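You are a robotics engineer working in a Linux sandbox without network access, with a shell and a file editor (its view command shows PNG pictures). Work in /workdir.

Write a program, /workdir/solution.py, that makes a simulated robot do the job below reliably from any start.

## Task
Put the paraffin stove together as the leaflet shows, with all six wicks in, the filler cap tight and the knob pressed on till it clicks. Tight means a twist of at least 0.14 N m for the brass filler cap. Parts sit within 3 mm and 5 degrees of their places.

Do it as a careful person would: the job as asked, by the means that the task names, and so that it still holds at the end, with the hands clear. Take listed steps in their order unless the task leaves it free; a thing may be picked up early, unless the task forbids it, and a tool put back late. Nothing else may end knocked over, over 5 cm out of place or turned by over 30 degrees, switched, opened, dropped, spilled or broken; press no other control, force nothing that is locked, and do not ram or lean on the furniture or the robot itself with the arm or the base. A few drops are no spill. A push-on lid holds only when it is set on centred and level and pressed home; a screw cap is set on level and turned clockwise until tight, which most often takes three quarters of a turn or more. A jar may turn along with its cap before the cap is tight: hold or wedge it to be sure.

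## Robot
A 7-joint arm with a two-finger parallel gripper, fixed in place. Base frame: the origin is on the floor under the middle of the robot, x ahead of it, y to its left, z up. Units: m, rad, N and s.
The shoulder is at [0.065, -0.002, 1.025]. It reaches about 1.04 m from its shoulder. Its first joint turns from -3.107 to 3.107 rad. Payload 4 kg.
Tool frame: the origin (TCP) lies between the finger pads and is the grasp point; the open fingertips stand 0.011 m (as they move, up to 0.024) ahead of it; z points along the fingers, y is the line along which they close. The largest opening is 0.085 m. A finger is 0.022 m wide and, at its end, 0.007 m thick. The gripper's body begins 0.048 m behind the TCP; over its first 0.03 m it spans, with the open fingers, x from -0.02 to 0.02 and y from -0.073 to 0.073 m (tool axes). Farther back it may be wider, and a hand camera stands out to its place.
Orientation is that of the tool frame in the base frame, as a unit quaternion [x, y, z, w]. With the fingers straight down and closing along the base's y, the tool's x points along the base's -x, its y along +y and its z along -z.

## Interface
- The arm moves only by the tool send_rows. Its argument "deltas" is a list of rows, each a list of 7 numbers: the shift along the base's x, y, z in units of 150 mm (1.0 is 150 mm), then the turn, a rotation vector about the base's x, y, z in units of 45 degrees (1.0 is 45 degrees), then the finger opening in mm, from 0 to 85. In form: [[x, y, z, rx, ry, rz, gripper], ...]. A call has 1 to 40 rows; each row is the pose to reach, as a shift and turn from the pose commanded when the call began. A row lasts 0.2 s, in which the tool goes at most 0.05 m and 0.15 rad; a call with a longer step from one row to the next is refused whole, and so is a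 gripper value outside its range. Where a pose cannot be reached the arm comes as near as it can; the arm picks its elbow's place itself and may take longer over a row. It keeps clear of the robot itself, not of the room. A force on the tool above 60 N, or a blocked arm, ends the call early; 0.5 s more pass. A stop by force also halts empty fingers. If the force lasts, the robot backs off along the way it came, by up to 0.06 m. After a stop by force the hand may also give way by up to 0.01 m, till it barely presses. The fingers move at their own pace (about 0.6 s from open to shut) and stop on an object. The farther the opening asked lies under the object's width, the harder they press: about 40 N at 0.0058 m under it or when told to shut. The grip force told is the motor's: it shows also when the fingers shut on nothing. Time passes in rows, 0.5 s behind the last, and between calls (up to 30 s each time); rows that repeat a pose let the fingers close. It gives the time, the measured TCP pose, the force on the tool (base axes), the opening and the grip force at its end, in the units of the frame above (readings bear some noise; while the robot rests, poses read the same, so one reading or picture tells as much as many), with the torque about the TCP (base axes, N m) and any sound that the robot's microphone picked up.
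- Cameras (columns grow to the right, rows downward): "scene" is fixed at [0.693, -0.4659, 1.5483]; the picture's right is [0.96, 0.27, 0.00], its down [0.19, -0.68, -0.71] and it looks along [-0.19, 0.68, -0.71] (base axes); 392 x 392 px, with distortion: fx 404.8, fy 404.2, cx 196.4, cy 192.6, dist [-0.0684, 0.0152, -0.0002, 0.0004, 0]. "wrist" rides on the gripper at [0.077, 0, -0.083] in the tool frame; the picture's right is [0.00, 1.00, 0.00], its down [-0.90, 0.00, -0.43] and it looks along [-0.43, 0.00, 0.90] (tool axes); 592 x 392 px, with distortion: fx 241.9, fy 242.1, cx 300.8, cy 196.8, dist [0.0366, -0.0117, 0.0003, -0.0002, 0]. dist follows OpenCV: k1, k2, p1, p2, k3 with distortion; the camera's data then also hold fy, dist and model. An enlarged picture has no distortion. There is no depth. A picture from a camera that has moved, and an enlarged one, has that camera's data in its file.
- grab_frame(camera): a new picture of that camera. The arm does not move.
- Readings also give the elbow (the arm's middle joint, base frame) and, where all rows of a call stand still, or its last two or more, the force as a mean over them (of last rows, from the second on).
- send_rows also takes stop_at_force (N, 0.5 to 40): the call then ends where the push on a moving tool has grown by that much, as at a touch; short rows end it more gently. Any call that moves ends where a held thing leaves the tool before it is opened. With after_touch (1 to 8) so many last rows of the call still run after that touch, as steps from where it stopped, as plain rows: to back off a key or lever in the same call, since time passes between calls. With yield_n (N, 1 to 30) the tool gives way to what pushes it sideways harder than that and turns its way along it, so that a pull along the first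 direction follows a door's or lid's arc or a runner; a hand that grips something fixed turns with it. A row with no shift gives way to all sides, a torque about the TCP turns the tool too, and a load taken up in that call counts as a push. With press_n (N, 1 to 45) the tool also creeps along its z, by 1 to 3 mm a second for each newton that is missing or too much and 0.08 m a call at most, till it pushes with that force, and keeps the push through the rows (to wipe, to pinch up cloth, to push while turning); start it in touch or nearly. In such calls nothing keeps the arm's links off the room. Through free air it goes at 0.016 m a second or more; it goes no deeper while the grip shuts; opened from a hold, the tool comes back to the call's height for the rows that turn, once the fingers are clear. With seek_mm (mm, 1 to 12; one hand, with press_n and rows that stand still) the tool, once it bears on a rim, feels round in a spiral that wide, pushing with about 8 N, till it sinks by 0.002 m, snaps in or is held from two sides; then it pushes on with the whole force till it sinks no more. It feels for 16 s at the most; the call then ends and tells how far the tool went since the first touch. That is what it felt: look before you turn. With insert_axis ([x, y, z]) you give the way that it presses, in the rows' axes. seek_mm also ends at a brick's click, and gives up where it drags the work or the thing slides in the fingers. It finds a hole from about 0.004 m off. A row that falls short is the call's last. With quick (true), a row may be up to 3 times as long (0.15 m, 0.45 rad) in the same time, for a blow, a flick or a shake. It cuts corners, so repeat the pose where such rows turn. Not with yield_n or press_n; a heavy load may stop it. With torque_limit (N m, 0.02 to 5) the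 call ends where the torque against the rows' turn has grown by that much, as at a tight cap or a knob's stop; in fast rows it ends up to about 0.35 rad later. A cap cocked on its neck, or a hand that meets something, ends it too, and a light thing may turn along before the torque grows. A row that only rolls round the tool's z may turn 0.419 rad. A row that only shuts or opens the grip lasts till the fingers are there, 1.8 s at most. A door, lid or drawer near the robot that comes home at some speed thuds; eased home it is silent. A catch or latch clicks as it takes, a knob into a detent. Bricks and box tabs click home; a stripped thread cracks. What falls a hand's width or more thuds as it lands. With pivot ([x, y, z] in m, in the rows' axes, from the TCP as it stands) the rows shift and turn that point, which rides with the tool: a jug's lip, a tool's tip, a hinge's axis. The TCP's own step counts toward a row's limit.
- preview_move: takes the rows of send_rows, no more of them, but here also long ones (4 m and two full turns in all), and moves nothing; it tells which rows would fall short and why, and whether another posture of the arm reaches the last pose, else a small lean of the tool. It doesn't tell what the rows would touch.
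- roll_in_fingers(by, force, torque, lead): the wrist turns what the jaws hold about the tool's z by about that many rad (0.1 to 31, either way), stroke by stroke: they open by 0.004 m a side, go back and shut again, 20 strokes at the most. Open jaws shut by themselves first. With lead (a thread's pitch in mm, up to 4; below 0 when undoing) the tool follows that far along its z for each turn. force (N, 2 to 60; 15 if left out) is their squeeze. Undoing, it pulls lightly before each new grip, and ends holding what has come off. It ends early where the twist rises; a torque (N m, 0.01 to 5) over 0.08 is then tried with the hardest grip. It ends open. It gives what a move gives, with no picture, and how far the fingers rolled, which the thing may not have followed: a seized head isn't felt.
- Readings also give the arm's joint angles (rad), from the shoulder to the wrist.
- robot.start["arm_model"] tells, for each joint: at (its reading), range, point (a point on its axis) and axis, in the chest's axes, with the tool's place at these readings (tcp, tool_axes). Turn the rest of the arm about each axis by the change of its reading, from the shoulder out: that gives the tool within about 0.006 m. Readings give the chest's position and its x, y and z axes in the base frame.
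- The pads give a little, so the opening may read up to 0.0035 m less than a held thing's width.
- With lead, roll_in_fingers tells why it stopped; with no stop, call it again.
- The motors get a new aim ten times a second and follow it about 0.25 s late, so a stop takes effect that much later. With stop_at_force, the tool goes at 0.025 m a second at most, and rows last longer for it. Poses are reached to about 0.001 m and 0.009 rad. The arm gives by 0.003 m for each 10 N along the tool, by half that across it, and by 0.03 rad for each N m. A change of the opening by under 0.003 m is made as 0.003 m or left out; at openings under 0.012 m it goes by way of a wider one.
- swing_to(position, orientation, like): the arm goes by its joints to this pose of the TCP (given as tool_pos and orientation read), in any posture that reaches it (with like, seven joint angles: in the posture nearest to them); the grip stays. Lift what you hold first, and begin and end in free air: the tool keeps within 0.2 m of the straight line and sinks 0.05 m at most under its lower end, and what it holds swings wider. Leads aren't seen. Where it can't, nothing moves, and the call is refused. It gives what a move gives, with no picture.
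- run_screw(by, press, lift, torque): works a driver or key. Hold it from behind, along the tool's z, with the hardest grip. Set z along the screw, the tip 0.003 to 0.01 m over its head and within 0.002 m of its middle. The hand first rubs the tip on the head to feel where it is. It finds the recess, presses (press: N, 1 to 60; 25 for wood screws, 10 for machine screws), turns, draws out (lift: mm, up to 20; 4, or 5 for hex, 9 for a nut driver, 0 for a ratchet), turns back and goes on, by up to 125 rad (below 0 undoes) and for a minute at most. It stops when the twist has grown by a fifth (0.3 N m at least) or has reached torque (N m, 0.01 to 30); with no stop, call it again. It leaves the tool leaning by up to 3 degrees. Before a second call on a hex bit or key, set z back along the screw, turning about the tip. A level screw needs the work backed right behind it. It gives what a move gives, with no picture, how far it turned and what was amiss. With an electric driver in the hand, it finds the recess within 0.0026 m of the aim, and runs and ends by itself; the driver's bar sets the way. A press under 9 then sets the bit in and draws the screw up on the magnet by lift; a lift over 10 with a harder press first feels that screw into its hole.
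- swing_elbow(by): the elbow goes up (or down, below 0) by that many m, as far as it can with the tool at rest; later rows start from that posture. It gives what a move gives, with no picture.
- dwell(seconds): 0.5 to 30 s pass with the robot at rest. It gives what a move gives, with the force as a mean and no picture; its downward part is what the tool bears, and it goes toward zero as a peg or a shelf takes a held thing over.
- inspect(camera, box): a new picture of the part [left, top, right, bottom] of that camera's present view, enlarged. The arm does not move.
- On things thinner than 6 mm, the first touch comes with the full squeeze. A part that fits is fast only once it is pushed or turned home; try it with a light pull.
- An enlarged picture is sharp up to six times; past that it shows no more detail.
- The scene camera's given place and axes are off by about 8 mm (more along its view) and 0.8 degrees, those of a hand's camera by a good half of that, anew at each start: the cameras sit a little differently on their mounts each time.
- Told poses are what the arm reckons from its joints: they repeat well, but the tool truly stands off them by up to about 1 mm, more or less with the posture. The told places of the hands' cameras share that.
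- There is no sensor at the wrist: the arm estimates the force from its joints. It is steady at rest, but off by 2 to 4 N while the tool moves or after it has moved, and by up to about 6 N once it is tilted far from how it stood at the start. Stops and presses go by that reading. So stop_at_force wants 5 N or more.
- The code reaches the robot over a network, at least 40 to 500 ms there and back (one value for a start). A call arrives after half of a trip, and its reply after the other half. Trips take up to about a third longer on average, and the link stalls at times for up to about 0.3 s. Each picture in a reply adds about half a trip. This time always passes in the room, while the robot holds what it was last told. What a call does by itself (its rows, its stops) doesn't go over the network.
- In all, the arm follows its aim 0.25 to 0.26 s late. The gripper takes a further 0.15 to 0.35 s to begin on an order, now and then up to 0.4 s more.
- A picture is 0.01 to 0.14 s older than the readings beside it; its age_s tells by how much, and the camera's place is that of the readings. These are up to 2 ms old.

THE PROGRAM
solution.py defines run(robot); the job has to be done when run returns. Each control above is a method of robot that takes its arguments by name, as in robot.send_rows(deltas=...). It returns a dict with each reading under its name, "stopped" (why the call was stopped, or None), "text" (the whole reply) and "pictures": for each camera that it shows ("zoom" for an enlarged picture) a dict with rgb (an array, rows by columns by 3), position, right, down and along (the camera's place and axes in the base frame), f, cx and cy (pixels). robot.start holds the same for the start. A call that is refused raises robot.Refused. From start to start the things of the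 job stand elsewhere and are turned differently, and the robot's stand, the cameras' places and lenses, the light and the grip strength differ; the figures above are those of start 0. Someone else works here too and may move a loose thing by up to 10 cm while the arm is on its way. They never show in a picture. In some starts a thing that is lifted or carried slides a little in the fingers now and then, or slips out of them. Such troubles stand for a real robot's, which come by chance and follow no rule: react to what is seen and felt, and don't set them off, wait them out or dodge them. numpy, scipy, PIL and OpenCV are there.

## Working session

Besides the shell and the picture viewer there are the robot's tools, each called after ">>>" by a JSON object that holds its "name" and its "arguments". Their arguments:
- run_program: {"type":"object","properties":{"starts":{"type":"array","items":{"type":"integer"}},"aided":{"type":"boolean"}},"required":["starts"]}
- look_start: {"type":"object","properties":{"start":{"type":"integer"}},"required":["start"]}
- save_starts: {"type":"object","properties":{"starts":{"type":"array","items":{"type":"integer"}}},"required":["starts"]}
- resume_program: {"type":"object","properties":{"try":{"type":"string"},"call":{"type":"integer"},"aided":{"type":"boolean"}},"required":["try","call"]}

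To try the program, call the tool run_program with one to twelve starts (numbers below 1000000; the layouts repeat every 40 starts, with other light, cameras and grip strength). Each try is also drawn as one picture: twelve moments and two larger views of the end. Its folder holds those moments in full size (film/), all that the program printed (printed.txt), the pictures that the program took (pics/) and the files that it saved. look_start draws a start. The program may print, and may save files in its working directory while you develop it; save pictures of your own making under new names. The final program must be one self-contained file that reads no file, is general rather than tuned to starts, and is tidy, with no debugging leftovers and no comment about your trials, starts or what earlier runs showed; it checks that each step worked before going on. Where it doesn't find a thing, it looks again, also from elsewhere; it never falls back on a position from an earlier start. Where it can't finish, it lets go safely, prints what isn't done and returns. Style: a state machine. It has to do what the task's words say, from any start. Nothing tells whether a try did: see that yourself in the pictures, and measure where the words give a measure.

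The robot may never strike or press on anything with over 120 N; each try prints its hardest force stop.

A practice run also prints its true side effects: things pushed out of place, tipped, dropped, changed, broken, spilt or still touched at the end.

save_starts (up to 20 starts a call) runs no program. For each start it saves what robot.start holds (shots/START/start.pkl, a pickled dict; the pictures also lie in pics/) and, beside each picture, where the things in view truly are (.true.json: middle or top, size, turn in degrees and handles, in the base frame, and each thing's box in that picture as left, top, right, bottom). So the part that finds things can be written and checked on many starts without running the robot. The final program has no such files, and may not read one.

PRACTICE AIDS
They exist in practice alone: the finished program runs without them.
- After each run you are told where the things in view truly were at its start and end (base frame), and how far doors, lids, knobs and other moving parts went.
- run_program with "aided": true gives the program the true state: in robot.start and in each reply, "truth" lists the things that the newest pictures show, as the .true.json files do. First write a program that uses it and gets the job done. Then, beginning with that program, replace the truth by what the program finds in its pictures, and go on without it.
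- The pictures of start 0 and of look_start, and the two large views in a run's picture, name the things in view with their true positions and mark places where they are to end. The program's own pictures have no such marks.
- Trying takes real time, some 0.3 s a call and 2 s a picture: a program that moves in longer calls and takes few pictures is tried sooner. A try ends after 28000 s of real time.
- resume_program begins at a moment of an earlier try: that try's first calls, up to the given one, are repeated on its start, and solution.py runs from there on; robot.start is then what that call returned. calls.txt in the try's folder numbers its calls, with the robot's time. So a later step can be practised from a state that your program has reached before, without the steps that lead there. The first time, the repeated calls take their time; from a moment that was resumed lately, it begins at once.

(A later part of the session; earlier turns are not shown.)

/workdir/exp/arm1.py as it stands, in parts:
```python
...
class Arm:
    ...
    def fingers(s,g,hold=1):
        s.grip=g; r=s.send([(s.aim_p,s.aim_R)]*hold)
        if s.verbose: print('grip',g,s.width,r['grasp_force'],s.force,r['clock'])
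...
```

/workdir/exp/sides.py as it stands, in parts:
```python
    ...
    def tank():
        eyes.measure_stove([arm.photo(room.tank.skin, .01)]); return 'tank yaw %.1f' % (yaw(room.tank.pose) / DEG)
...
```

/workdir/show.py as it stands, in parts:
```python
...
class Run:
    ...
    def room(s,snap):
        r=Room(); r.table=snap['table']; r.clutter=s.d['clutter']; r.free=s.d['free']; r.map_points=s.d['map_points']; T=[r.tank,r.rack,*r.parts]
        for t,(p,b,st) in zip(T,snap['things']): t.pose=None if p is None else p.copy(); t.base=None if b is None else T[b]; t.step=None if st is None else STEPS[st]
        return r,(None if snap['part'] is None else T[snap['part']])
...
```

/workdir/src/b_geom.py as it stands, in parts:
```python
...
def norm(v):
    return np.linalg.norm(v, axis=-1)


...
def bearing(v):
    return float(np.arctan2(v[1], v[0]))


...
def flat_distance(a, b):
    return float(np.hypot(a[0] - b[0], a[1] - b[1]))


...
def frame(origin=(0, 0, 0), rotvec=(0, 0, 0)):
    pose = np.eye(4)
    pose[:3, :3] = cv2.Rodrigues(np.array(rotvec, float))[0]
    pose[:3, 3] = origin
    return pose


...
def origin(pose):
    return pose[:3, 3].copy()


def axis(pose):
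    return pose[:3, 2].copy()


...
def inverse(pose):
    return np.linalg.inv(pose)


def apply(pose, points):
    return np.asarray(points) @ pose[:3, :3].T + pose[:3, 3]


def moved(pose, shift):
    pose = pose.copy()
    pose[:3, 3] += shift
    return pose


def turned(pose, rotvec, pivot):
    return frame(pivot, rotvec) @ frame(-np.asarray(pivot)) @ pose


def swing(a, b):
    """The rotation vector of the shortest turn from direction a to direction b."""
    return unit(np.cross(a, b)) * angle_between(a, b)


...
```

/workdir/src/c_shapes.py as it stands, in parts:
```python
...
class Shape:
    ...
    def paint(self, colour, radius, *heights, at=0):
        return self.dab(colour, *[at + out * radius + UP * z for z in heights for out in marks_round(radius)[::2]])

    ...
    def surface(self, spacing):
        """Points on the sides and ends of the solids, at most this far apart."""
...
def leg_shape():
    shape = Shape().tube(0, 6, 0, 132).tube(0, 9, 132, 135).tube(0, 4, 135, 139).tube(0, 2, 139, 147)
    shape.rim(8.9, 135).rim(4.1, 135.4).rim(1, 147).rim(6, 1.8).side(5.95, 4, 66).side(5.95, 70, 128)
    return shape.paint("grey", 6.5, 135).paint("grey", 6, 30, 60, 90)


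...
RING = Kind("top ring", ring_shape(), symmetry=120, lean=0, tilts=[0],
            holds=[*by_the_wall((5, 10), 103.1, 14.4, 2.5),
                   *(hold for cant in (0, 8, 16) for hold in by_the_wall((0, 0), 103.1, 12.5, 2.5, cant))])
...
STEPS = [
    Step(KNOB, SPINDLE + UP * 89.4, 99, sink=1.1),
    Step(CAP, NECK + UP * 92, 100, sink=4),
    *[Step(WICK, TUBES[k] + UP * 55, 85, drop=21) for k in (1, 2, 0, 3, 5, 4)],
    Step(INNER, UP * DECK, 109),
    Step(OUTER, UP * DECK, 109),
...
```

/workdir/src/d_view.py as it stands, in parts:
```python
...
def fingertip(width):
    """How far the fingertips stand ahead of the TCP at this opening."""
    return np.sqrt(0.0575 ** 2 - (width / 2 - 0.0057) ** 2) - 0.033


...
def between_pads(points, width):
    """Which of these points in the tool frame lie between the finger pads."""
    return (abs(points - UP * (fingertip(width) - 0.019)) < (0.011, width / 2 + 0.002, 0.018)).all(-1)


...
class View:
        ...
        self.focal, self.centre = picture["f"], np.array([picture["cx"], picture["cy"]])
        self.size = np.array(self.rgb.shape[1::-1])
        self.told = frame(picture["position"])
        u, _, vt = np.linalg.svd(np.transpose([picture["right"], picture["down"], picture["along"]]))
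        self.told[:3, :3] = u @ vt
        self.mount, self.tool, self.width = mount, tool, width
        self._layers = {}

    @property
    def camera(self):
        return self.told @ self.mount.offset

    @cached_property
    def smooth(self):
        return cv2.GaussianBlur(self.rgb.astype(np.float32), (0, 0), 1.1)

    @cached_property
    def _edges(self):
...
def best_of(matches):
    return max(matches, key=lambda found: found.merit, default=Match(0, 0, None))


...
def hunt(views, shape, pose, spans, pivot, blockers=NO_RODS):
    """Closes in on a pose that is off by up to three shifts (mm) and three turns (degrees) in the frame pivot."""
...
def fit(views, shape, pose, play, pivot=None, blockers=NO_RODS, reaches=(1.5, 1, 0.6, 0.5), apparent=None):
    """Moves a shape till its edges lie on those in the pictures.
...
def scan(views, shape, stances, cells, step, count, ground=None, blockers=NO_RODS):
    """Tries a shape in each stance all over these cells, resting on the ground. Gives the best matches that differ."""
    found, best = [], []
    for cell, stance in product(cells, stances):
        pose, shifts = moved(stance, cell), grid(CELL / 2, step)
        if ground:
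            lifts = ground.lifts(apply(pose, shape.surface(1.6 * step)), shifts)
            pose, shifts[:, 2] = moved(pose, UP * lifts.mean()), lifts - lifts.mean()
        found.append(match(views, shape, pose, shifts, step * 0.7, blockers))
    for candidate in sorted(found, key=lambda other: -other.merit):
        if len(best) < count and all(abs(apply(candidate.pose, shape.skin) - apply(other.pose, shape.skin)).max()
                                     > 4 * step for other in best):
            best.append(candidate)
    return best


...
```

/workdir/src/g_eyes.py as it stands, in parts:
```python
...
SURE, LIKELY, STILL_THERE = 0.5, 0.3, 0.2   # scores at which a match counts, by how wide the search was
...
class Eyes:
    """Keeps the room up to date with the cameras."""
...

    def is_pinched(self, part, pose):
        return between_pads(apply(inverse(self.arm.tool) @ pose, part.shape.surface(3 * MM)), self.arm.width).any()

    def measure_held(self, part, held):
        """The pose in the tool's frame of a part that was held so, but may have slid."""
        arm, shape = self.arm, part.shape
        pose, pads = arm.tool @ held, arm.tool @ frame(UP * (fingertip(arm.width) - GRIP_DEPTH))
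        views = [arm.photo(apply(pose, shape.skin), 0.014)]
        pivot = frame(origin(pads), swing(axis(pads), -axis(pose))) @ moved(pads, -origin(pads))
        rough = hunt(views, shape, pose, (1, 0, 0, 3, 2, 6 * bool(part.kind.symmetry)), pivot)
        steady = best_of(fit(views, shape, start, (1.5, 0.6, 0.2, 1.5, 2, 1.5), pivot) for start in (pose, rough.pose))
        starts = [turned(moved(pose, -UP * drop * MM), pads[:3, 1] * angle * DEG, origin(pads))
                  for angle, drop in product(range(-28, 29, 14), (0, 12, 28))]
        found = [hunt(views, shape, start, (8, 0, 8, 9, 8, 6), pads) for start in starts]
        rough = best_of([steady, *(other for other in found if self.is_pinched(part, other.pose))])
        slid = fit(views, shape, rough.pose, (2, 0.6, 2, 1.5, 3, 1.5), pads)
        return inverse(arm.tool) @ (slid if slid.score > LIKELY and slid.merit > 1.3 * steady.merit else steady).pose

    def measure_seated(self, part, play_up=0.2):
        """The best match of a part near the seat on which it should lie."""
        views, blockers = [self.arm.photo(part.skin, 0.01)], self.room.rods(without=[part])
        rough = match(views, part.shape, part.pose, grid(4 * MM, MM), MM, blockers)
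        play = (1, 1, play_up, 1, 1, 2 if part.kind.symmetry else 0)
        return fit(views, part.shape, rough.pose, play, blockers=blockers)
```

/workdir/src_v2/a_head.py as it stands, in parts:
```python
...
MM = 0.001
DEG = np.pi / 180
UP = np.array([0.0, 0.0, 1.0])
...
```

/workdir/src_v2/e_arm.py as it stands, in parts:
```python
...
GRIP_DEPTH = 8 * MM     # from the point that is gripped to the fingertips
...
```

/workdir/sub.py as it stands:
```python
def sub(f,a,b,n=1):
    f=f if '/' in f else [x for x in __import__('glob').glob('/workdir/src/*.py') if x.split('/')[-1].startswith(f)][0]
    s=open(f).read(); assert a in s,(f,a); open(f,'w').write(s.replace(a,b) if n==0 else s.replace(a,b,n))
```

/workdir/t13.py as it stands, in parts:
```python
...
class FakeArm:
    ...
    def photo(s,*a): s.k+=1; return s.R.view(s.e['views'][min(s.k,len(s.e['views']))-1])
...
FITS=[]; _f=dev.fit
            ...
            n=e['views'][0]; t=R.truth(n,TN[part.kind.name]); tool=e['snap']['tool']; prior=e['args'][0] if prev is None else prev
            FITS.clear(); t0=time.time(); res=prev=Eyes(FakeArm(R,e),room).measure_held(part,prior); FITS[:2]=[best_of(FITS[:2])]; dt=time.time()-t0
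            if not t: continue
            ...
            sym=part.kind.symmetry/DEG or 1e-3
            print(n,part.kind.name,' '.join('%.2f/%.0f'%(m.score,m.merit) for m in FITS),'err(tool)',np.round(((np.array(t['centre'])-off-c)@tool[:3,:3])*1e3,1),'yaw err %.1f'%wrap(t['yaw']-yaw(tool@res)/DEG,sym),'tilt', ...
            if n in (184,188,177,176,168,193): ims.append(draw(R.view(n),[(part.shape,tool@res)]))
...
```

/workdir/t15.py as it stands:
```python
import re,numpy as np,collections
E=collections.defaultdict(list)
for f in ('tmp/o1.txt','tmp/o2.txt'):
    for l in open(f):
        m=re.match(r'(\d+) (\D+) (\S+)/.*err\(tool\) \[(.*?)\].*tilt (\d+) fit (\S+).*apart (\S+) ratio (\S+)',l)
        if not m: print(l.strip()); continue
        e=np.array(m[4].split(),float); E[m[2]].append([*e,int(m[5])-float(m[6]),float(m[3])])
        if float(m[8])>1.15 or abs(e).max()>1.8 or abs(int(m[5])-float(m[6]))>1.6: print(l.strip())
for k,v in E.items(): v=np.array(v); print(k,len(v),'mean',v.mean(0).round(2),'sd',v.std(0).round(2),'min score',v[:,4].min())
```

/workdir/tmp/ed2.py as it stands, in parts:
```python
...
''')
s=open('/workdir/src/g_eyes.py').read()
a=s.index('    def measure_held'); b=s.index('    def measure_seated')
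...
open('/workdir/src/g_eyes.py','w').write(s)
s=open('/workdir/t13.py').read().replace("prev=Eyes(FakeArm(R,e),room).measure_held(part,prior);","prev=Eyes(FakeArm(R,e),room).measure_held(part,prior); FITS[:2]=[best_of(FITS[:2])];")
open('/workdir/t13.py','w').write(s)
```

View /workdir/tmp/show.png

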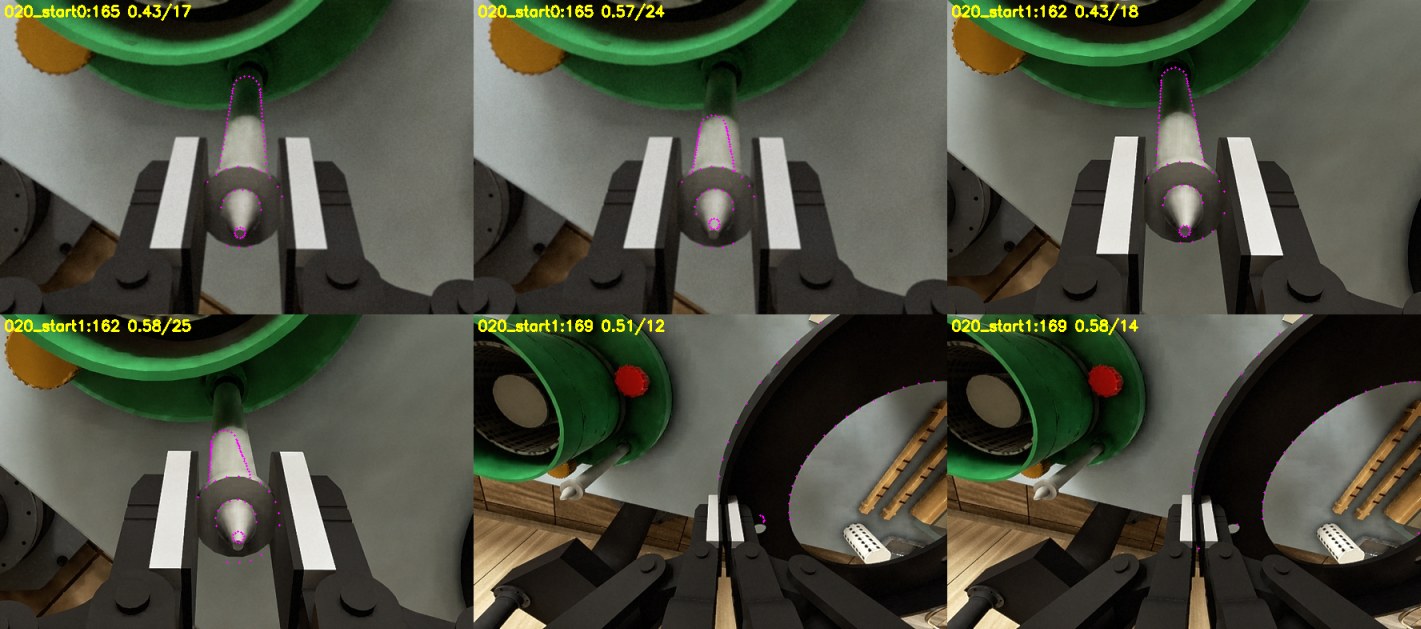

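```bash
cd /workdir && cat > tmp/ed3.py <<'EOF'
import sys; sys.path.insert(0,'/workdir')
from sub import sub
s=open('/workdir/src/g_eyes.py').read()
a=s.index('    def measure_held'); b=s.index('    def measure_seated')
s=s[:a]+'''    def measure_held(self, part, gripped, evidence):
        """The pose in the tool's frame of a part that was gripped so, and whether it has slid since.

        A slide has to explain the picture better by the merit evidence.
        """
        arm, shape = self.arm, part.shape
        pose, pads = arm.tool @ gripped, arm.tool @ frame(UP * (fingertip(arm.width) - GRIP_DEPTH))
        views = [arm.photo(apply(pose, shape.skin), 0.014)]
        pivot = frame(origin(pads), swing(axis(pads), -axis(pose))) @ moved(pads, -origin(pads))
        rough = hunt(views, shape, pose, (0, 0, 0, 4, 3, 6 * bool(part.kind.symmetry)), pivot)
        steady = best_of(fit(views, shape, start, (1, 0.5, 0.2, 1.5, 2, 1.5), pivot) for start in (pose, rough.pose))
        starts = [turned(moved(pose, -UP * drop * MM), pads[:3, 1] * angle * DEG, origin(pads))
                  for angle, drop in product(range(-28, 29, 14), (0, 12, 28))]
        found = [hunt(views, shape, start, (8, 0, 8, 9, 8, 6), pads) for start in starts]
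        rough = best_of([steady, *(other for other in found if self.is_pinched(part, other.pose))])
        slid = fit(views, shape, rough.pose, (2, 0.6, 2, 1.5, 3, 1.5), pads)
        has_slid = slid.score > LIKELY and slid.merit > 1.2 * steady.merit + evidence
        return inverse(arm.tool) @ (slid if has_slid else steady).pose, has_slid

'''+s[b:]
open('/workdir/src/g_eyes.py','w').write(s)
s=open('/workdir/t13.py').read().replace("res=prev=Eyes(FakeArm(R,e),room).measure_held(part,prior);","res,sl=Eyes(FakeArm(R,e),room).measure_held(part,prior,5); prev=res if sl else prior;").replace("'%.1fs'%dt","'%.1fs'%dt,'SLID'*int(sl)")
open('/workdir/t13.py','w').write(s)
EOF
python tmp/ed3.py; sed -i 's/if float(m\[8\])>1.15 or/if "SLID" in l or float(m[8])>1.3 or/' t15.py; (python t13.py . 020_start3 020_start2 > tmp/o1.txt & python t13.py . 020_start1 020_start0 > tmp/o2.txt; wait); python t15.py
```

```text
020_start3
31 filler cap 0.72/21 0.73/22 err(tool) [-0.2  1.8 -0.4] yaw err 0.0 tilt 0 fit 3.9 w 31.4 0.3s  apart 1.0 ratio 1.02
113 outer sleeve 0.57/42 0.73/57 err(tool) [ 0.9  0.2 -1.1] yaw err -0.0 tilt 0 fit 0.6 w 3.7 0.5s SLID apart 6.2 ratio 1.35
184 top ring 0.25/10 0.61/34 err(tool) [-0.1  0.2 -0.4] yaw err -0.2 tilt 5 fit 4.6 w 1.9 1.2s SLID apart 9.4 ratio 3.34
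210 pan support 0.73/93 0.74/92 err(tool) [ 0.5  1.  -0.4] yaw err -0.5 tilt 3 fit 1.2 w 5.9 1.5s  apart 2.7 ratio 0.99
020_start2
32 filler cap 0.64/19 0.72/22 err(tool) [0.4 0.9 0.2] yaw err -0.0 tilt 1 fit 4.2 w 32.0 0.4s  apart 1.9 ratio 1.15
44 wick 0.59/17 0.69/22 err(tool) [-0.9 -1.1 -0.1] yaw err -0.0 tilt 1 fit 1.5 w 9.6 0.4s  apart 6.4 ratio 1.31
125 outer sleeve 0.54/42 0.70/59 err(tool) [-0.8  0.2  0.8] yaw err 0.0 tilt 1 fit 0.9 w 4.0 0.4s SLID apart 3.5 ratio 1.41
225 pan support 0.67/82 0.70/87 err(tool) [0.6 0.5 0. ] yaw err 1.5 tilt 0 fit 1.8 w 6.0 0.6s  apart 2.4 ratio 1.06
020_start1
162 leg 0.43/17 0.58/25 err(tool) [1.7 0.9 0.6] yaw err -0.0 tilt 0 fit 2.2 w 17.7 1.3s  apart 19.1 ratio 1.41
168 top ring 0.52/12 0.56/12 err(tool) [ 2.6  1.  -5.7] yaw err 0.8 tilt 1 fit 4.1 w 2.8 1.3s  apart 5.8 ratio 0.99
169 top ring 0.50/11 0.57/13 err(tool) [ 2.6  0.3 -5.3] yaw err 0.9 tilt 1 fit 3.8 w 2.8 0.8s  apart 15.2 ratio 1.12
170 top ring 0.40/8 0.52/11 err(tool) [ 2.1 -0.4 -4.6] yaw err 1.3 tilt 2 fit 4.8 w 2.8 1.1s  apart 17.2 ratio 1.39
173 top ring 0.44/9 0.49/10 err(tool) [ 1.4 -0.4 -5.5] yaw err 0.9 tilt 2 fit 4.1 w 2.8 1.0s  apart 9.6 ratio 1.13
176 top ring 0.38/7 0.53/11 err(tool) [ 2.1 -1.5 -3.4] yaw err 1.1 tilt 1 fit 3.9 w 2.8 0.9s  apart 16.5 ratio 1.47
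179 top ring 0.47/10 0.52/11 err(tool) [ 0.8 -0.5 -3.8] yaw err 0.5 tilt 2 fit 3.5 w 2.8 0.6s  apart 12.6 ratio 1.19
182 top ring 0.46/10 0.50/11 err(tool) [ 0.9  0.3 -3.9] yaw err 0.4 tilt 1 fit 3.4 w 2.8 1.0s  apart 8.9 ratio 1.09
185 top ring 0.46/10 0.46/9 err(tool) [ 1.2 -0.5 -5.1] yaw err 1.2 tilt 2 fit 4.0 w 2.8 1.0s  apart 14.3 ratio 0.95
190 top ring 0.54/22 0.58/24 err(tool) [-1.9  0.5 -1.1] yaw err 1.0 tilt 1 fit 2.5 w 3.9 1.1s  apart 4.7 ratio 1.09
020_start0
43 wick 0.37/10 0.45/13 err(tool) [-0.  -0.5 -0.3] yaw err -0.0 tilt 1 fit 0.2 w 9.9 0.5s  apart 14.1 ratio 1.31
54 wick 0.43/12 0.58/19 err(tool) [-0.5 -1.8 -0.3] yaw err -0.0 tilt 1 fit 0.4 w 9.6 0.5s  apart 10.3 ratio 1.57
115 outer sleeve 0.44/30 0.55/43 err(tool) [ -3.9   2.7 -15.8] yaw err 0.0 tilt 1 fit 12.6 w 3.6 0.6s SLID apart 29.7 ratio 1.44
118 outer sleeve 0.40/29 0.58/42 err(tool) [ 0.9 -0.5 -2.4] yaw err -0.0 tilt 1 fit 0.6 w 3.6 0.9s SLID apart 29.1 ratio 1.44
124 chimney 0.54/46 0.74/68 err(tool) [ 0.5 -0.7 -0.8] yaw err 0.0 tilt 0 fit 0.3 w 2.1 0.9s SLID apart 6.0 ratio 1.49
125 chimney 0.51/43 0.67/60 err(tool) [0.2 0.2 1.8] yaw err -0.0 tilt 3 fit 3.3 w 1.5 0.9s SLID apart 7.5 ratio 1.38
155 leg 0.32/12 0.54/22 err(tool) [12.9  0.1 -1.4] yaw err -0.0 tilt 0 fit 9.0 w 17.7 0.7s SLID apart 26.7 ratio 1.83
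165 leg 0.45/18 0.55/22 err(tool) [ 3.  -1.1  0.5] yaw err -0.0 tilt 0 fit 3.0 w 17.1 0.7s  apart 11.5 ratio 1.22
194 top ring 0.46/16 0.57/21 err(tool) [-0.6 -0.3 -0.7] yaw err 0.6 tilt 1 fit 2.0 w 2.7 0.8s  apart 5.0 ratio 1.33
213 top ring 0.46/17 0.62/25 err(tool) [-0.3 -0.7 -0.6] yaw err 0.7 tilt 1 fit 2.0 w 2.7 0.8s  apart 4.0 ratio 1.42
214 top ring 0.50/19 0.59/25 err(tool) [ 0.1 -0.4 -1. ] yaw err 0.5 tilt 1 fit 1.8 w 2.7 1.0s  apart 5.7 ratio 1.34
filler cap 12 mean [ 0.51  0.15  0.06 -0.49  0.66] sd [0.58 0.76 0.49 1.51 0.05] min score 0.59
wick 73 mean [-0.07 -0.45 -0.22  0.07  0.68] sd [0.55 0.53 0.45 0.52 0.12] min score 0.37
inner sleeve 12 mean [ 0.17 -0.32  0.08 -0.36  0.73] sd [0.56 0.46 0.29 0.35 0.06] min score 0.61
outer sleeve 12 mean [ 0.07  0.06 -1.56 -1.01  0.62] sd [1.38 0.95 4.37 3.21 0.1 ] min score 0.4
chimney 15 mean [-0.03 -0.11  0.07 -0.23  0.63] sd [0.5  0.42 0.96 0.3  0.09] min score 0.48
leg 37 mean [ 0.58 -0.58  0.2  -0.48  0.66] sd [2.2  0.72 0.47 1.57 0.13] min score 0.32
top ring 62 mean [ 0.07 -0.17 -0.91 -0.56  0.55] sd [0.86 0.54 1.53 0.9  0.07] min score 0.25
pan support 30 mean [-0.21  0.12 -0.16 -0.31  0.74] sd [0.61 0.5  0.47 0.76 0.03] min score 0.67
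```

```bash
cd /workdir && cat > tmp/ed4.py <<'EOF'
import sys; sys.path.insert(0,'/workdir')
from sub import sub
s=open('/workdir/src/g_eyes.py').read()
a=s.index('    def is_pinched'); b=s.index('    def measure_seated')
s=s[:a]+'''    def measure_held(self, part, held, doubt):
        """The pose in the tool's frame of a part that was held so, but may have turned or slid in the fingers.

        A pose far from the old one has to explain the picture better, by a merit of doubt.
        """
        arm, shape = self.arm, part.shape
        pose, pads = arm.tool @ held, arm.tool @ frame(UP * (fingertip(arm.width) - GRIP_DEPTH))
        views = [arm.photo(apply(pose, shape.skin), 0.014)]
        pivot = frame(origin(pads), swing(axis(pads), -axis(pose))) @ moved(pads, -origin(pads))
        found = [fit(views, shape, start, (1, 0.5, 0.2, 1.5, 2, 1.5), pivot)
                 for start in (pose, hunt(views, shape, pose, (0, 0, 0, 4, 3, 6), pivot).pose)]
        starts = [turned(moved(pose, -UP * drop * MM), pads[:3, 1] * angle * DEG, origin(pads))
                  for angle, drop in product(range(-28, 29, 14), (0, 12, 28))]
        slid = [hunt(views, shape, start, (8, 0, 8, 9, 8, 6), pads) for start in starts]
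        slid = [other for other in slid if other.score > STILL_THERE
                and between_pads(apply(inverse(arm.tool) @ other.pose, shape.surface(3 * MM)), arm.width).any()]
        found += [fit(views, shape, other.pose, (2, 0.6, 2, 1.5, 3, 1.5), pads)
                  for other in sorted(slid, key=lambda other: -other.merit)[:3]]

        def credit(other):
            far = np.tanh(shape.apart(pose, other.pose) / 0.008)
            return other.merit * (1 - 0.15 * far) - doubt * far

        return inverse(arm.tool) @ max(found, key=credit).pose

'''+s[b:]
open('/workdir/src/g_eyes.py','w').write(s)
sub('c_','''    @property
    def skin(self):''','''    def apart(self, pose, other):
        """How far any point of the shape has to go from one pose to the other."""
        return norm(apply(pose, self.skin) - apply(other, self.skin)).max()

    @property
    def skin(self):''')
sub('c_','''paint("grey", 6, 30, 60, 90)''','''paint("grey", 6, 110)''')
sub('d_','''        if len(best) < count and all(abs(apply(candidate.pose, shape.skin) - apply(other.pose, shape.skin)).max()
                                     > 4 * step for other in best):''','''        if len(best) < count and all(shape.apart(candidate.pose, other.pose) > 5 * step for other in best):''')
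s=open('/workdir/t13.py').read().replace("res,sl=Eyes(FakeArm(R,e),room).measure_held(part,prior,5); prev=res if sl else prior; FITS[:2]=[best_of(FITS[:2])];","low=(tool@prior)[2,3]-room.table<(STEPS[e['snap']['done']].entry+10)*MM and flat_distance(origin(tool@prior),room.tank.middle)<.1; res=prev=Eyes(FakeArm(R,e),room).measure_held(part,prior,12 if low else 5); sl=part.shape.apart(res,prior)>.004; FITS[1:]=[best_of(FITS[1:])];")
s=s.replace("'SLID'*int(sl)","'SLID'*int(sl),'low'*int(low),('phi %.0f'%(((lambda g:(-bearing(g)+90*DEG)*np.sign(res[1,3])*np.sign(1))(origin(inverse(res)))/DEG)%120) if part.kind is RING else '')")
open('/workdir/t13.py','w').write(s)
EOF
python tmp/ed4.py; (python t13.py . 020_start3 020_start2 > tmp/o1.txt & python t13.py . 020_start1 020_start0 > tmp/o2.txt; wait); python t15.py; grep -h ring tmp/o1.txt tmp/o2.txt | awk 'NR%4==1'
```

```text
020_start3
31 filler cap 0.68/21 0.74/22 err(tool) [-0.3  2.  -0.4] yaw err -0.0 tilt 0 fit 1.0 w 31.4 0.3s    apart 2.5 ratio 1.07
93 wick 0.52/15 0.58/18 err(tool) [ 2.4 -0.7 -3.2] yaw err 0.0 tilt 1 fit 0.8 w 10.0 0.3s    apart 3.3 ratio 1.18
94 wick 0.75/25 0.78/27 err(tool) [ 2.4 -0.6 -2.9] yaw err 0.0 tilt 1 fit 1.3 w 10.0 0.4s    apart 0.4 ratio 1.10
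97 wick 0.78/26 0.81/28 err(tool) [ 1.7  0.2 -3.2] yaw err 0.0 tilt 0 fit 0.4 w 10.0 0.3s  low  apart 0.6 ratio 1.06
113 outer sleeve 0.56/42 0.73/58 err(tool) [ 0.9  0.1 -1.1] yaw err 0.0 tilt 0 fit 0.6 w 3.7 0.5s SLID   apart 4.8 ratio 1.38
143 leg 0.70/31 0.74/34 err(tool) [ 1.9 -0.3 -1.8] yaw err -0.0 tilt 1 fit 0.9 w 17.0 1.0s    apart 2.7 ratio 1.09
144 leg 0.68/31 0.72/31 err(tool) [ 1.9 -1.1 -2.2] yaw err -0.0 tilt 0 fit 0.5 w 17.0 0.9s    apart 7.9 ratio 1.01
165 top ring 0.04/-3 0.59/28 err(tool) [-0.5  0.4 -1. ] yaw err -0.6 tilt 1 fit 1.1 w 2.2 1.1s SLID  phi 15 apart 18.3 ratio 28.07
182 top ring 0.19/5 0.67/38 err(tool) [-0.4  0.5 -1.8] yaw err -0.4 tilt 1 fit 0.3 w 3.0 1.1s SLID  phi 45 apart 8.3 ratio 7.18
184 top ring 0.08/-1 0.59/33 err(tool) [-0.2  0.8 -1.7] yaw err -0.5 tilt 5 fit 4.0 w 1.9 1.0s SLID  phi 43 apart 18.4 ratio 33.23
188 top ring 0.67/39 0.67/40 err(tool) [-0.1  0.  -2.2] yaw err 0.5 tilt 8 fit 7.4 w 2.2 1.2s   phi 43 apart 1.0 ratio 1.01
191 top ring 0.62/35 0.63/38 err(tool) [ 0.1  0.1 -2. ] yaw err 0.1 tilt 8 fit 7.1 w 2.2 1.1s  low phi 43 apart 2.7 ratio 1.07
240 pan support 0.47/53 0.80/98 err(tool) [-0.7 -0.8 -0.3] yaw err -0.1 tilt 4 fit 3.9 w 5.9 1.0s SLID   apart 4.6 ratio 1.86
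020_start2
125 outer sleeve 0.54/42 0.70/59 err(tool) [-0.8  0.2  0.8] yaw err 0.0 tilt 1 fit 0.9 w 4.0 0.6s    apart 3.5 ratio 1.41
147 leg 0.50/19 0.69/30 err(tool) [-0.  -2.  -0.3] yaw err 0.0 tilt 4 fit 4.0 w 17.6 0.5s    apart 1.6 ratio 1.57
177 top ring 0.11/0 0.64/40 err(tool) [-0.1 -0.9 -1.4] yaw err 0.5 tilt 0 fit 1.2 w 2.7 0.7s SLID  phi 12 apart 15.8 ratio 39.97
178 top ring 0.62/38 0.64/39 err(tool) [ 0.1 -0.7 -1.4] yaw err 0.3 tilt 0 fit 1.7 w 2.7 0.7s   phi 13 apart 0.7 ratio 1.02
209 top ring 0.49/23 0.60/32 err(tool) [-1.1  0.6 -0.6] yaw err 0.5 tilt 1 fit 0.5 w 4.0 0.6s SLID  phi 88 apart 3.4 ratio 1.40
020_start1
33 filler cap 0.65/20 0.70/21 err(tool) [ 1.3 -1.4  0.4] yaw err -0.0 tilt 0 fit 2.6 w 31.5 0.3s    apart 1.4 ratio 1.05
94 wick 0.68/18 0.79/22 err(tool) [ 0.8  0.2 -2.7] yaw err -0.0 tilt 1 fit 0.5 w 9.7 0.3s    apart 3.4 ratio 1.20
95 wick 0.80/22 0.80/22 err(tool) [ 1.6  0.2 -2.5] yaw err 0.0 tilt 1 fit 1.1 w 9.7 0.3s    apart 2.1 ratio 0.98
98 wick 0.81/22 0.80/24 err(tool) [ 1.8 -0.2 -2.3] yaw err 0.0 tilt 0 fit 0.7 w 9.7 0.3s  low  apart 0.4 ratio 1.08
168 top ring 0.17/2 0.49/12 err(tool) [ 0.3  1.4 -6.1] yaw err -4.7 tilt 1 fit 7.7 w 2.8 0.9s SLID  phi 21 apart 30.8 ratio 7.45
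169 top ring 0.43/10 0.56/13 err(tool) [ 0.3  0.6 -6.4] yaw err -4.5 tilt 1 fit 7.5 w 2.8 1.8s   phi 21 apart 12.5 ratio 1.27
170 top ring 0.43/10 0.52/11 err(tool) [-0.2  0.1 -5.9] yaw err -4.0 tilt 2 fit 7.0 w 2.8 1.1s   phi 21 apart 15.5 ratio 1.11
173 top ring 0.40/9 0.54/12 err(tool) [-0.3 -0.1 -6.9] yaw err -4.1 tilt 2 fit 6.4 w 2.8 1.4s  low phi 21 apart 20.7 ratio 1.23
176 top ring 0.41/9 0.51/11 err(tool) [ 0.  -1.  -6.6] yaw err -4.1 tilt 1 fit 6.5 w 2.8 1.0s  low phi 21 apart 11.0 ratio 1.19
179 top ring 0.40/9 0.51/11 err(tool) [-0.1 -0.2 -6.5] yaw err -4.2 tilt 2 fit 6.3 w 2.8 1.1s  low phi 21 apart 11.0 ratio 1.26
182 top ring 0.37/8 0.53/12 err(tool) [ 0.2  0.3 -5.6] yaw err -4.3 tilt 1 fit 5.6 w 2.8 1.0s  low phi 21 apart 17.4 ratio 1.50
185 top ring 0.45/10 0.48/10 err(tool) [-0.6 -0.5 -5.6] yaw err -4.1 tilt 2 fit 5.5 w 2.8 1.0s   phi 21 apart 5.8 ratio 1.05
188 top ring 0.45/16 0.62/26 err(tool) [-0.2 -0.1 -1.8] yaw err 1.4 tilt 2 fit 1.6 w 3.9 1.1s SLID  phi 90 apart 5.3 ratio 1.58
193 top ring 0.58/24 0.59/25 err(tool) [-0.   0.5 -2. ] yaw err 0.6 tilt 2 fit 1.5 w 3.9 0.9s  low phi 90 apart 0.5 ratio 1.06
196 top ring 0.58/24 0.60/25 err(tool) [-0.1  0.3 -2. ] yaw err 0.7 tilt 1 fit 1.5 w 3.9 0.9s  low phi 90 apart 2.3 ratio 1.03
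208 top ring 0.60/24 0.65/27 err(tool) [ 1.   0.7 -1.7] yaw err 0.4 tilt 2 fit 0.8 w 3.9 1.1s SLID  phi 90 apart 2.6 ratio 1.15
020_start0
43 wick 0.37/10 0.50/15 err(tool) [-0.  -0.5 -0.3] yaw err -0.0 tilt 1 fit 0.4 w 9.9 0.4s    apart 6.3 ratio 1.44
54 wick 0.43/12 0.58/19 err(tool) [ 4.5 -1.4 -8.1] yaw err 0.0 tilt 1 fit 2.1 w 9.6 0.4s SLID   apart 10.3 ratio 1.57
55 wick 0.63/21 0.65/22 err(tool) [ 3.4 -0.6 -7.5] yaw err -0.0 tilt 0 fit 2.2 w 9.6 0.6s    apart 0.1 ratio 1.04
58 wick 0.69/24 0.73/25 err(tool) [ 3.8 -0.8 -7.2] yaw err -0.0 tilt 0 fit 1.9 w 9.6 0.6s  low  apart 1.0 ratio 1.04
124 chimney 0.54/46 0.74/68 err(tool) [ 0.5 -0.7 -0.8] yaw err 0.0 tilt 0 fit 0.3 w 2.1 1.2s SLID   apart 6.0 ratio 1.49
125 chimney 0.49/40 0.66/60 err(tool) [0.3 0.1 1.5] yaw err -0.0 tilt 3 fit 3.3 w 1.5 1.2s SLID   apart 3.9 ratio 1.51
176 top ring 0.22/7 0.67/34 err(tool) [-0.2 -0.8 -1.1] yaw err 1.5 tilt 3 fit 1.1 w 2.7 0.7s SLID  phi 106 apart 14.9 ratio 5.12
177 top ring 0.62/32 0.64/34 err(tool) [ 0.  -0.1 -0.7] yaw err 1.4 tilt 4 fit 1.0 w 2.7 0.6s   phi 106 apart 0.9 ratio 1.05
181 top ring 0.55/28 0.61/31 err(tool) [-0.4 -0.1 -0.5] yaw err 1.0 tilt 4 fit 2.2 w 2.7 0.7s  low phi 105 apart 3.7 ratio 1.11
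184 top ring 0.53/25 0.56/28 err(tool) [ 0.5 -0.4 -2. ] yaw err 0.8 tilt 2 fit 0.9 w 2.7 0.6s  low phi 105 apart 2.4 ratio 1.10
187 top ring 0.57/28 0.61/30 err(tool) [ 0.5 -0.4 -2. ] yaw err 1.1 tilt 2 fit 0.8 w 2.7 0.7s  low phi 106 apart 0.7 ratio 1.09
190 top ring 0.62/31 0.62/31 err(tool) [ 0.3 -0.5 -1.9] yaw err 0.6 tilt 2 fit 1.1 w 2.4 0.6s   phi 106 apart 4.9 ratio 1.02
193 top ring 0.16/2 0.58/22 err(tool) [ 0.  -0.8 -2. ] yaw err 0.2 tilt 1 fit 0.4 w 2.7 0.8s SLID  phi 15 apart 11.5 ratio 10.82
194 top ring 0.58/21 0.58/22 err(tool) [-0.2 -0.1 -2.3] yaw err 0.1 tilt 1 fit 0.4 w 2.7 0.8s   phi 15 apart 1.2 ratio 1.03
195 top ring 0.43/17 0.53/22 err(tool) [-0.2  0.1 -2.1] yaw err -0.9 tilt 1 fit 1.2 w 2.1 0.8s   phi 15 apart 4.6 ratio 1.26
198 top ring 0.43/18 0.58/24 err(tool) [ 0.2 -0.5 -2.6] yaw err -1.3 tilt 1 fit 1.2 w 2.1 0.9s  low phi 15 apart 5.4 ratio 1.31
204 top ring 0.43/17 0.58/22 err(tool) [ 0.9 -0.3 -2.2] yaw err -1.7 tilt 1 fit 0.8 w 2.1 0.8s  low phi 15 apart 4.8 ratio 1.32
207 top ring 0.42/17 0.57/23 err(tool) [ 0.6  0.  -1.3] yaw err -0.3 tilt 1 fit 0.4 w 2.1 0.7s  low phi 16 apart 3.6 ratio 1.32
213 top ring 0.15/2 0.61/26 err(tool) [ 0.2 -0.6 -2.2] yaw err 0.5 tilt 1 fit 0.7 w 2.7 0.7s SLID  phi 15 apart 12.3 ratio 14.99
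214 top ring 0.60/24 0.61/25 err(tool) [ 0.4 -0.3 -2.7] yaw err 0.4 tilt 1 fit 0.5 w 2.7 0.7s   phi 15 apart 1.9 ratio 1.03
filler cap 12 mean [ 0.49  0.15  0.06 -0.24  0.68] sd [0.63 0.81 0.49 1.04 0.04] min score 0.6
wick 73 mean [ 0.28 -0.46 -0.79 -0.02  0.69] sd [1.04 0.48 1.63 0.59 0.13] min score 0.37
inner sleeve 12 mean [ 0.18 -0.39  0.08 -0.32  0.73] sd [0.54 0.45 0.28 0.32 0.06] min score 0.63
outer sleeve 12 mean [ 0.38 -0.2  -0.12 -0.01  0.65] sd [0.7  0.51 0.42 0.42 0.06] min score 0.54
chimney 15 mean [-0.03 -0.19  0.   -0.13  0.63] sd [0.49 0.48 0.89 0.34 0.09] min score 0.49
leg 37 mean [ 0.16 -0.6   0.03 -0.11  0.7 ] sd [0.71 0.74 0.76 0.33 0.05] min score 0.5
top ring 62 mean [-0.03 -0.05 -2.01 -0.39  0.5 ] sd [0.52 0.54 1.72 2.   0.16] min score 0.04
pan support 30 mean [-0.29 -0.16  0.19 -0.26  0.75] sd [0.5  0.46 0.34 0.68 0.06] min score 0.47
165 top ring 0.04/-3 0.59/28 err(tool) [-0.5  0.4 -1. ] yaw err -0.6 tilt 1 fit 1.1 w 2.2 1.1s SLID  phi 15 apart 18.3 ratio 28.07
173 top ring 0.57/26 0.59/29 err(tool) [ 0.1 -0.2 -1.1] yaw err 0.6 tilt 1 fit 0.5 w 1.9 0.9s  low phi 15 apart 1.0 ratio 1.08
183 top ring 0.67/39 0.65/39 err(tool) [-0.3  0.5 -1.5] yaw err -0.3 tilt 1 fit 0.3 w 3.0 0.8s   phi 45 apart 1.9 ratio 1.02
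191 top ring 0.62/35 0.63/38 err(tool) [ 0.1  0.1 -2. ] yaw err 0.1 tilt 8 fit 7.1 w 2.2 1.1s  low phi 43 apart 2.7 ratio 1.07
182 top ring 0.60/36 0.63/38 err(tool) [-0.4 -0.6 -1.7] yaw err 0.3 tilt 2 fit 2.9 w 2.7 0.7s  low phi 13 apart 1.6 ratio 1.03
194 top ring 0.63/38 0.63/38 err(tool) [-0.9 -0.1 -1.5] yaw err 0.3 tilt 1 fit 2.0 w 2.7 0.6s   phi 12 apart 0.1 ratio 1.00
168 top ring 0.17/2 0.49/12 err(tool) [ 0.3  1.4 -6.1] yaw err -4.7 tilt 1 fit 7.7 w 2.8 0.9s SLID  phi 21 apart 30.8 ratio 7.45
176 top ring 0.41/9 0.51/11 err(tool) [ 0.  -1.  -6.6] yaw err -4.1 tilt 1 fit 6.5 w 2.8 1.0s  low phi 21 apart 11.0 ratio 1.19
188 top ring 0.45/16 0.62/26 err(tool) [-0.2 -0.1 -1.8] yaw err 1.4 tilt 2 fit 1.6 w 3.9 1.1s SLID  phi 90 apart 5.3 ratio 1.58
196 top ring 0.58/24 0.60/25 err(tool) [-0.1  0.3 -2. ] yaw err 0.7 tilt 1 fit 1.5 w 3.9 0.9s  low phi 90 apart 2.3 ratio 1.03
208 top ring 0.60/24 0.65/27 err(tool) [ 1.   0.7 -1.7] yaw err 0.4 tilt 2 fit 0.8 w 3.9 1.1s SLID  phi 90 apart 2.6 ratio 1.15
216 top ring 0.59/25 0.61/25 err(tool) [ 0.7  0.7 -1. ] yaw err 1.4 tilt 1 fit 1.3 w 3.9 1.5s   phi 90 apart 1.6 ratio 1.03
181 top ring 0.55/28 0.61/31 err(tool) [-0.4 -0.1 -0.5] yaw err 1.0 tilt 4 fit 2.2 w 2.7 0.7s  low phi 105 apart 3.7 ratio 1.11
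193 top ring 0.16/2 0.58/22 err(tool) [ 0.  -0.8 -2. ] yaw err 0.2 tilt 1 fit 0.4 w 2.7 0.8s SLID  phi 15 apart 11.5 ratio 10.82
201 top ring 0.45/19 0.57/23 err(tool) [ 0.3  0.1 -1.6] yaw err -0.4 tilt 1 fit 1.4 w 2.1 0.7s  low phi 15 apart 5.0 ratio 1.21
213 top ring 0.15/2 0.61/26 err(tool) [ 0.2 -0.6 -2.2] yaw err 0.5 tilt 1 fit 0.7 w 2.7 0.7s SLID  phi 15 apart 12.3 ratio 14.99
```

```bash
cd /workdir; ls; wc -l src/*.py; cat mk.sh
```

```text
an.py
dev.py
exp
mk.sh
pics
prof.py
runs
shots
show.py
solution.py
src
src_v1
src_v2
start0
sub.py
t1.py
t10.py
t11.py
t12.py
t13.py
t14.py
t15.py
t2.py
t3.py
t4.py
t5.py
t6.py
t7.py
t8.py
t9.py
tmp
tools.py
   22 src/a_head.py
  178 src/b_geom.py
  297 src/c_shapes.py
  327 src/d_view.py
  196 src/e_arm.py
  364 src/f_room.py
  278 src/g_eyes.py
  347 src/h_job.py
 2009 total
#!/bin/bash
cd /workdir; cat src/*.py "$@" > solution.py; python -c "import solution"
```

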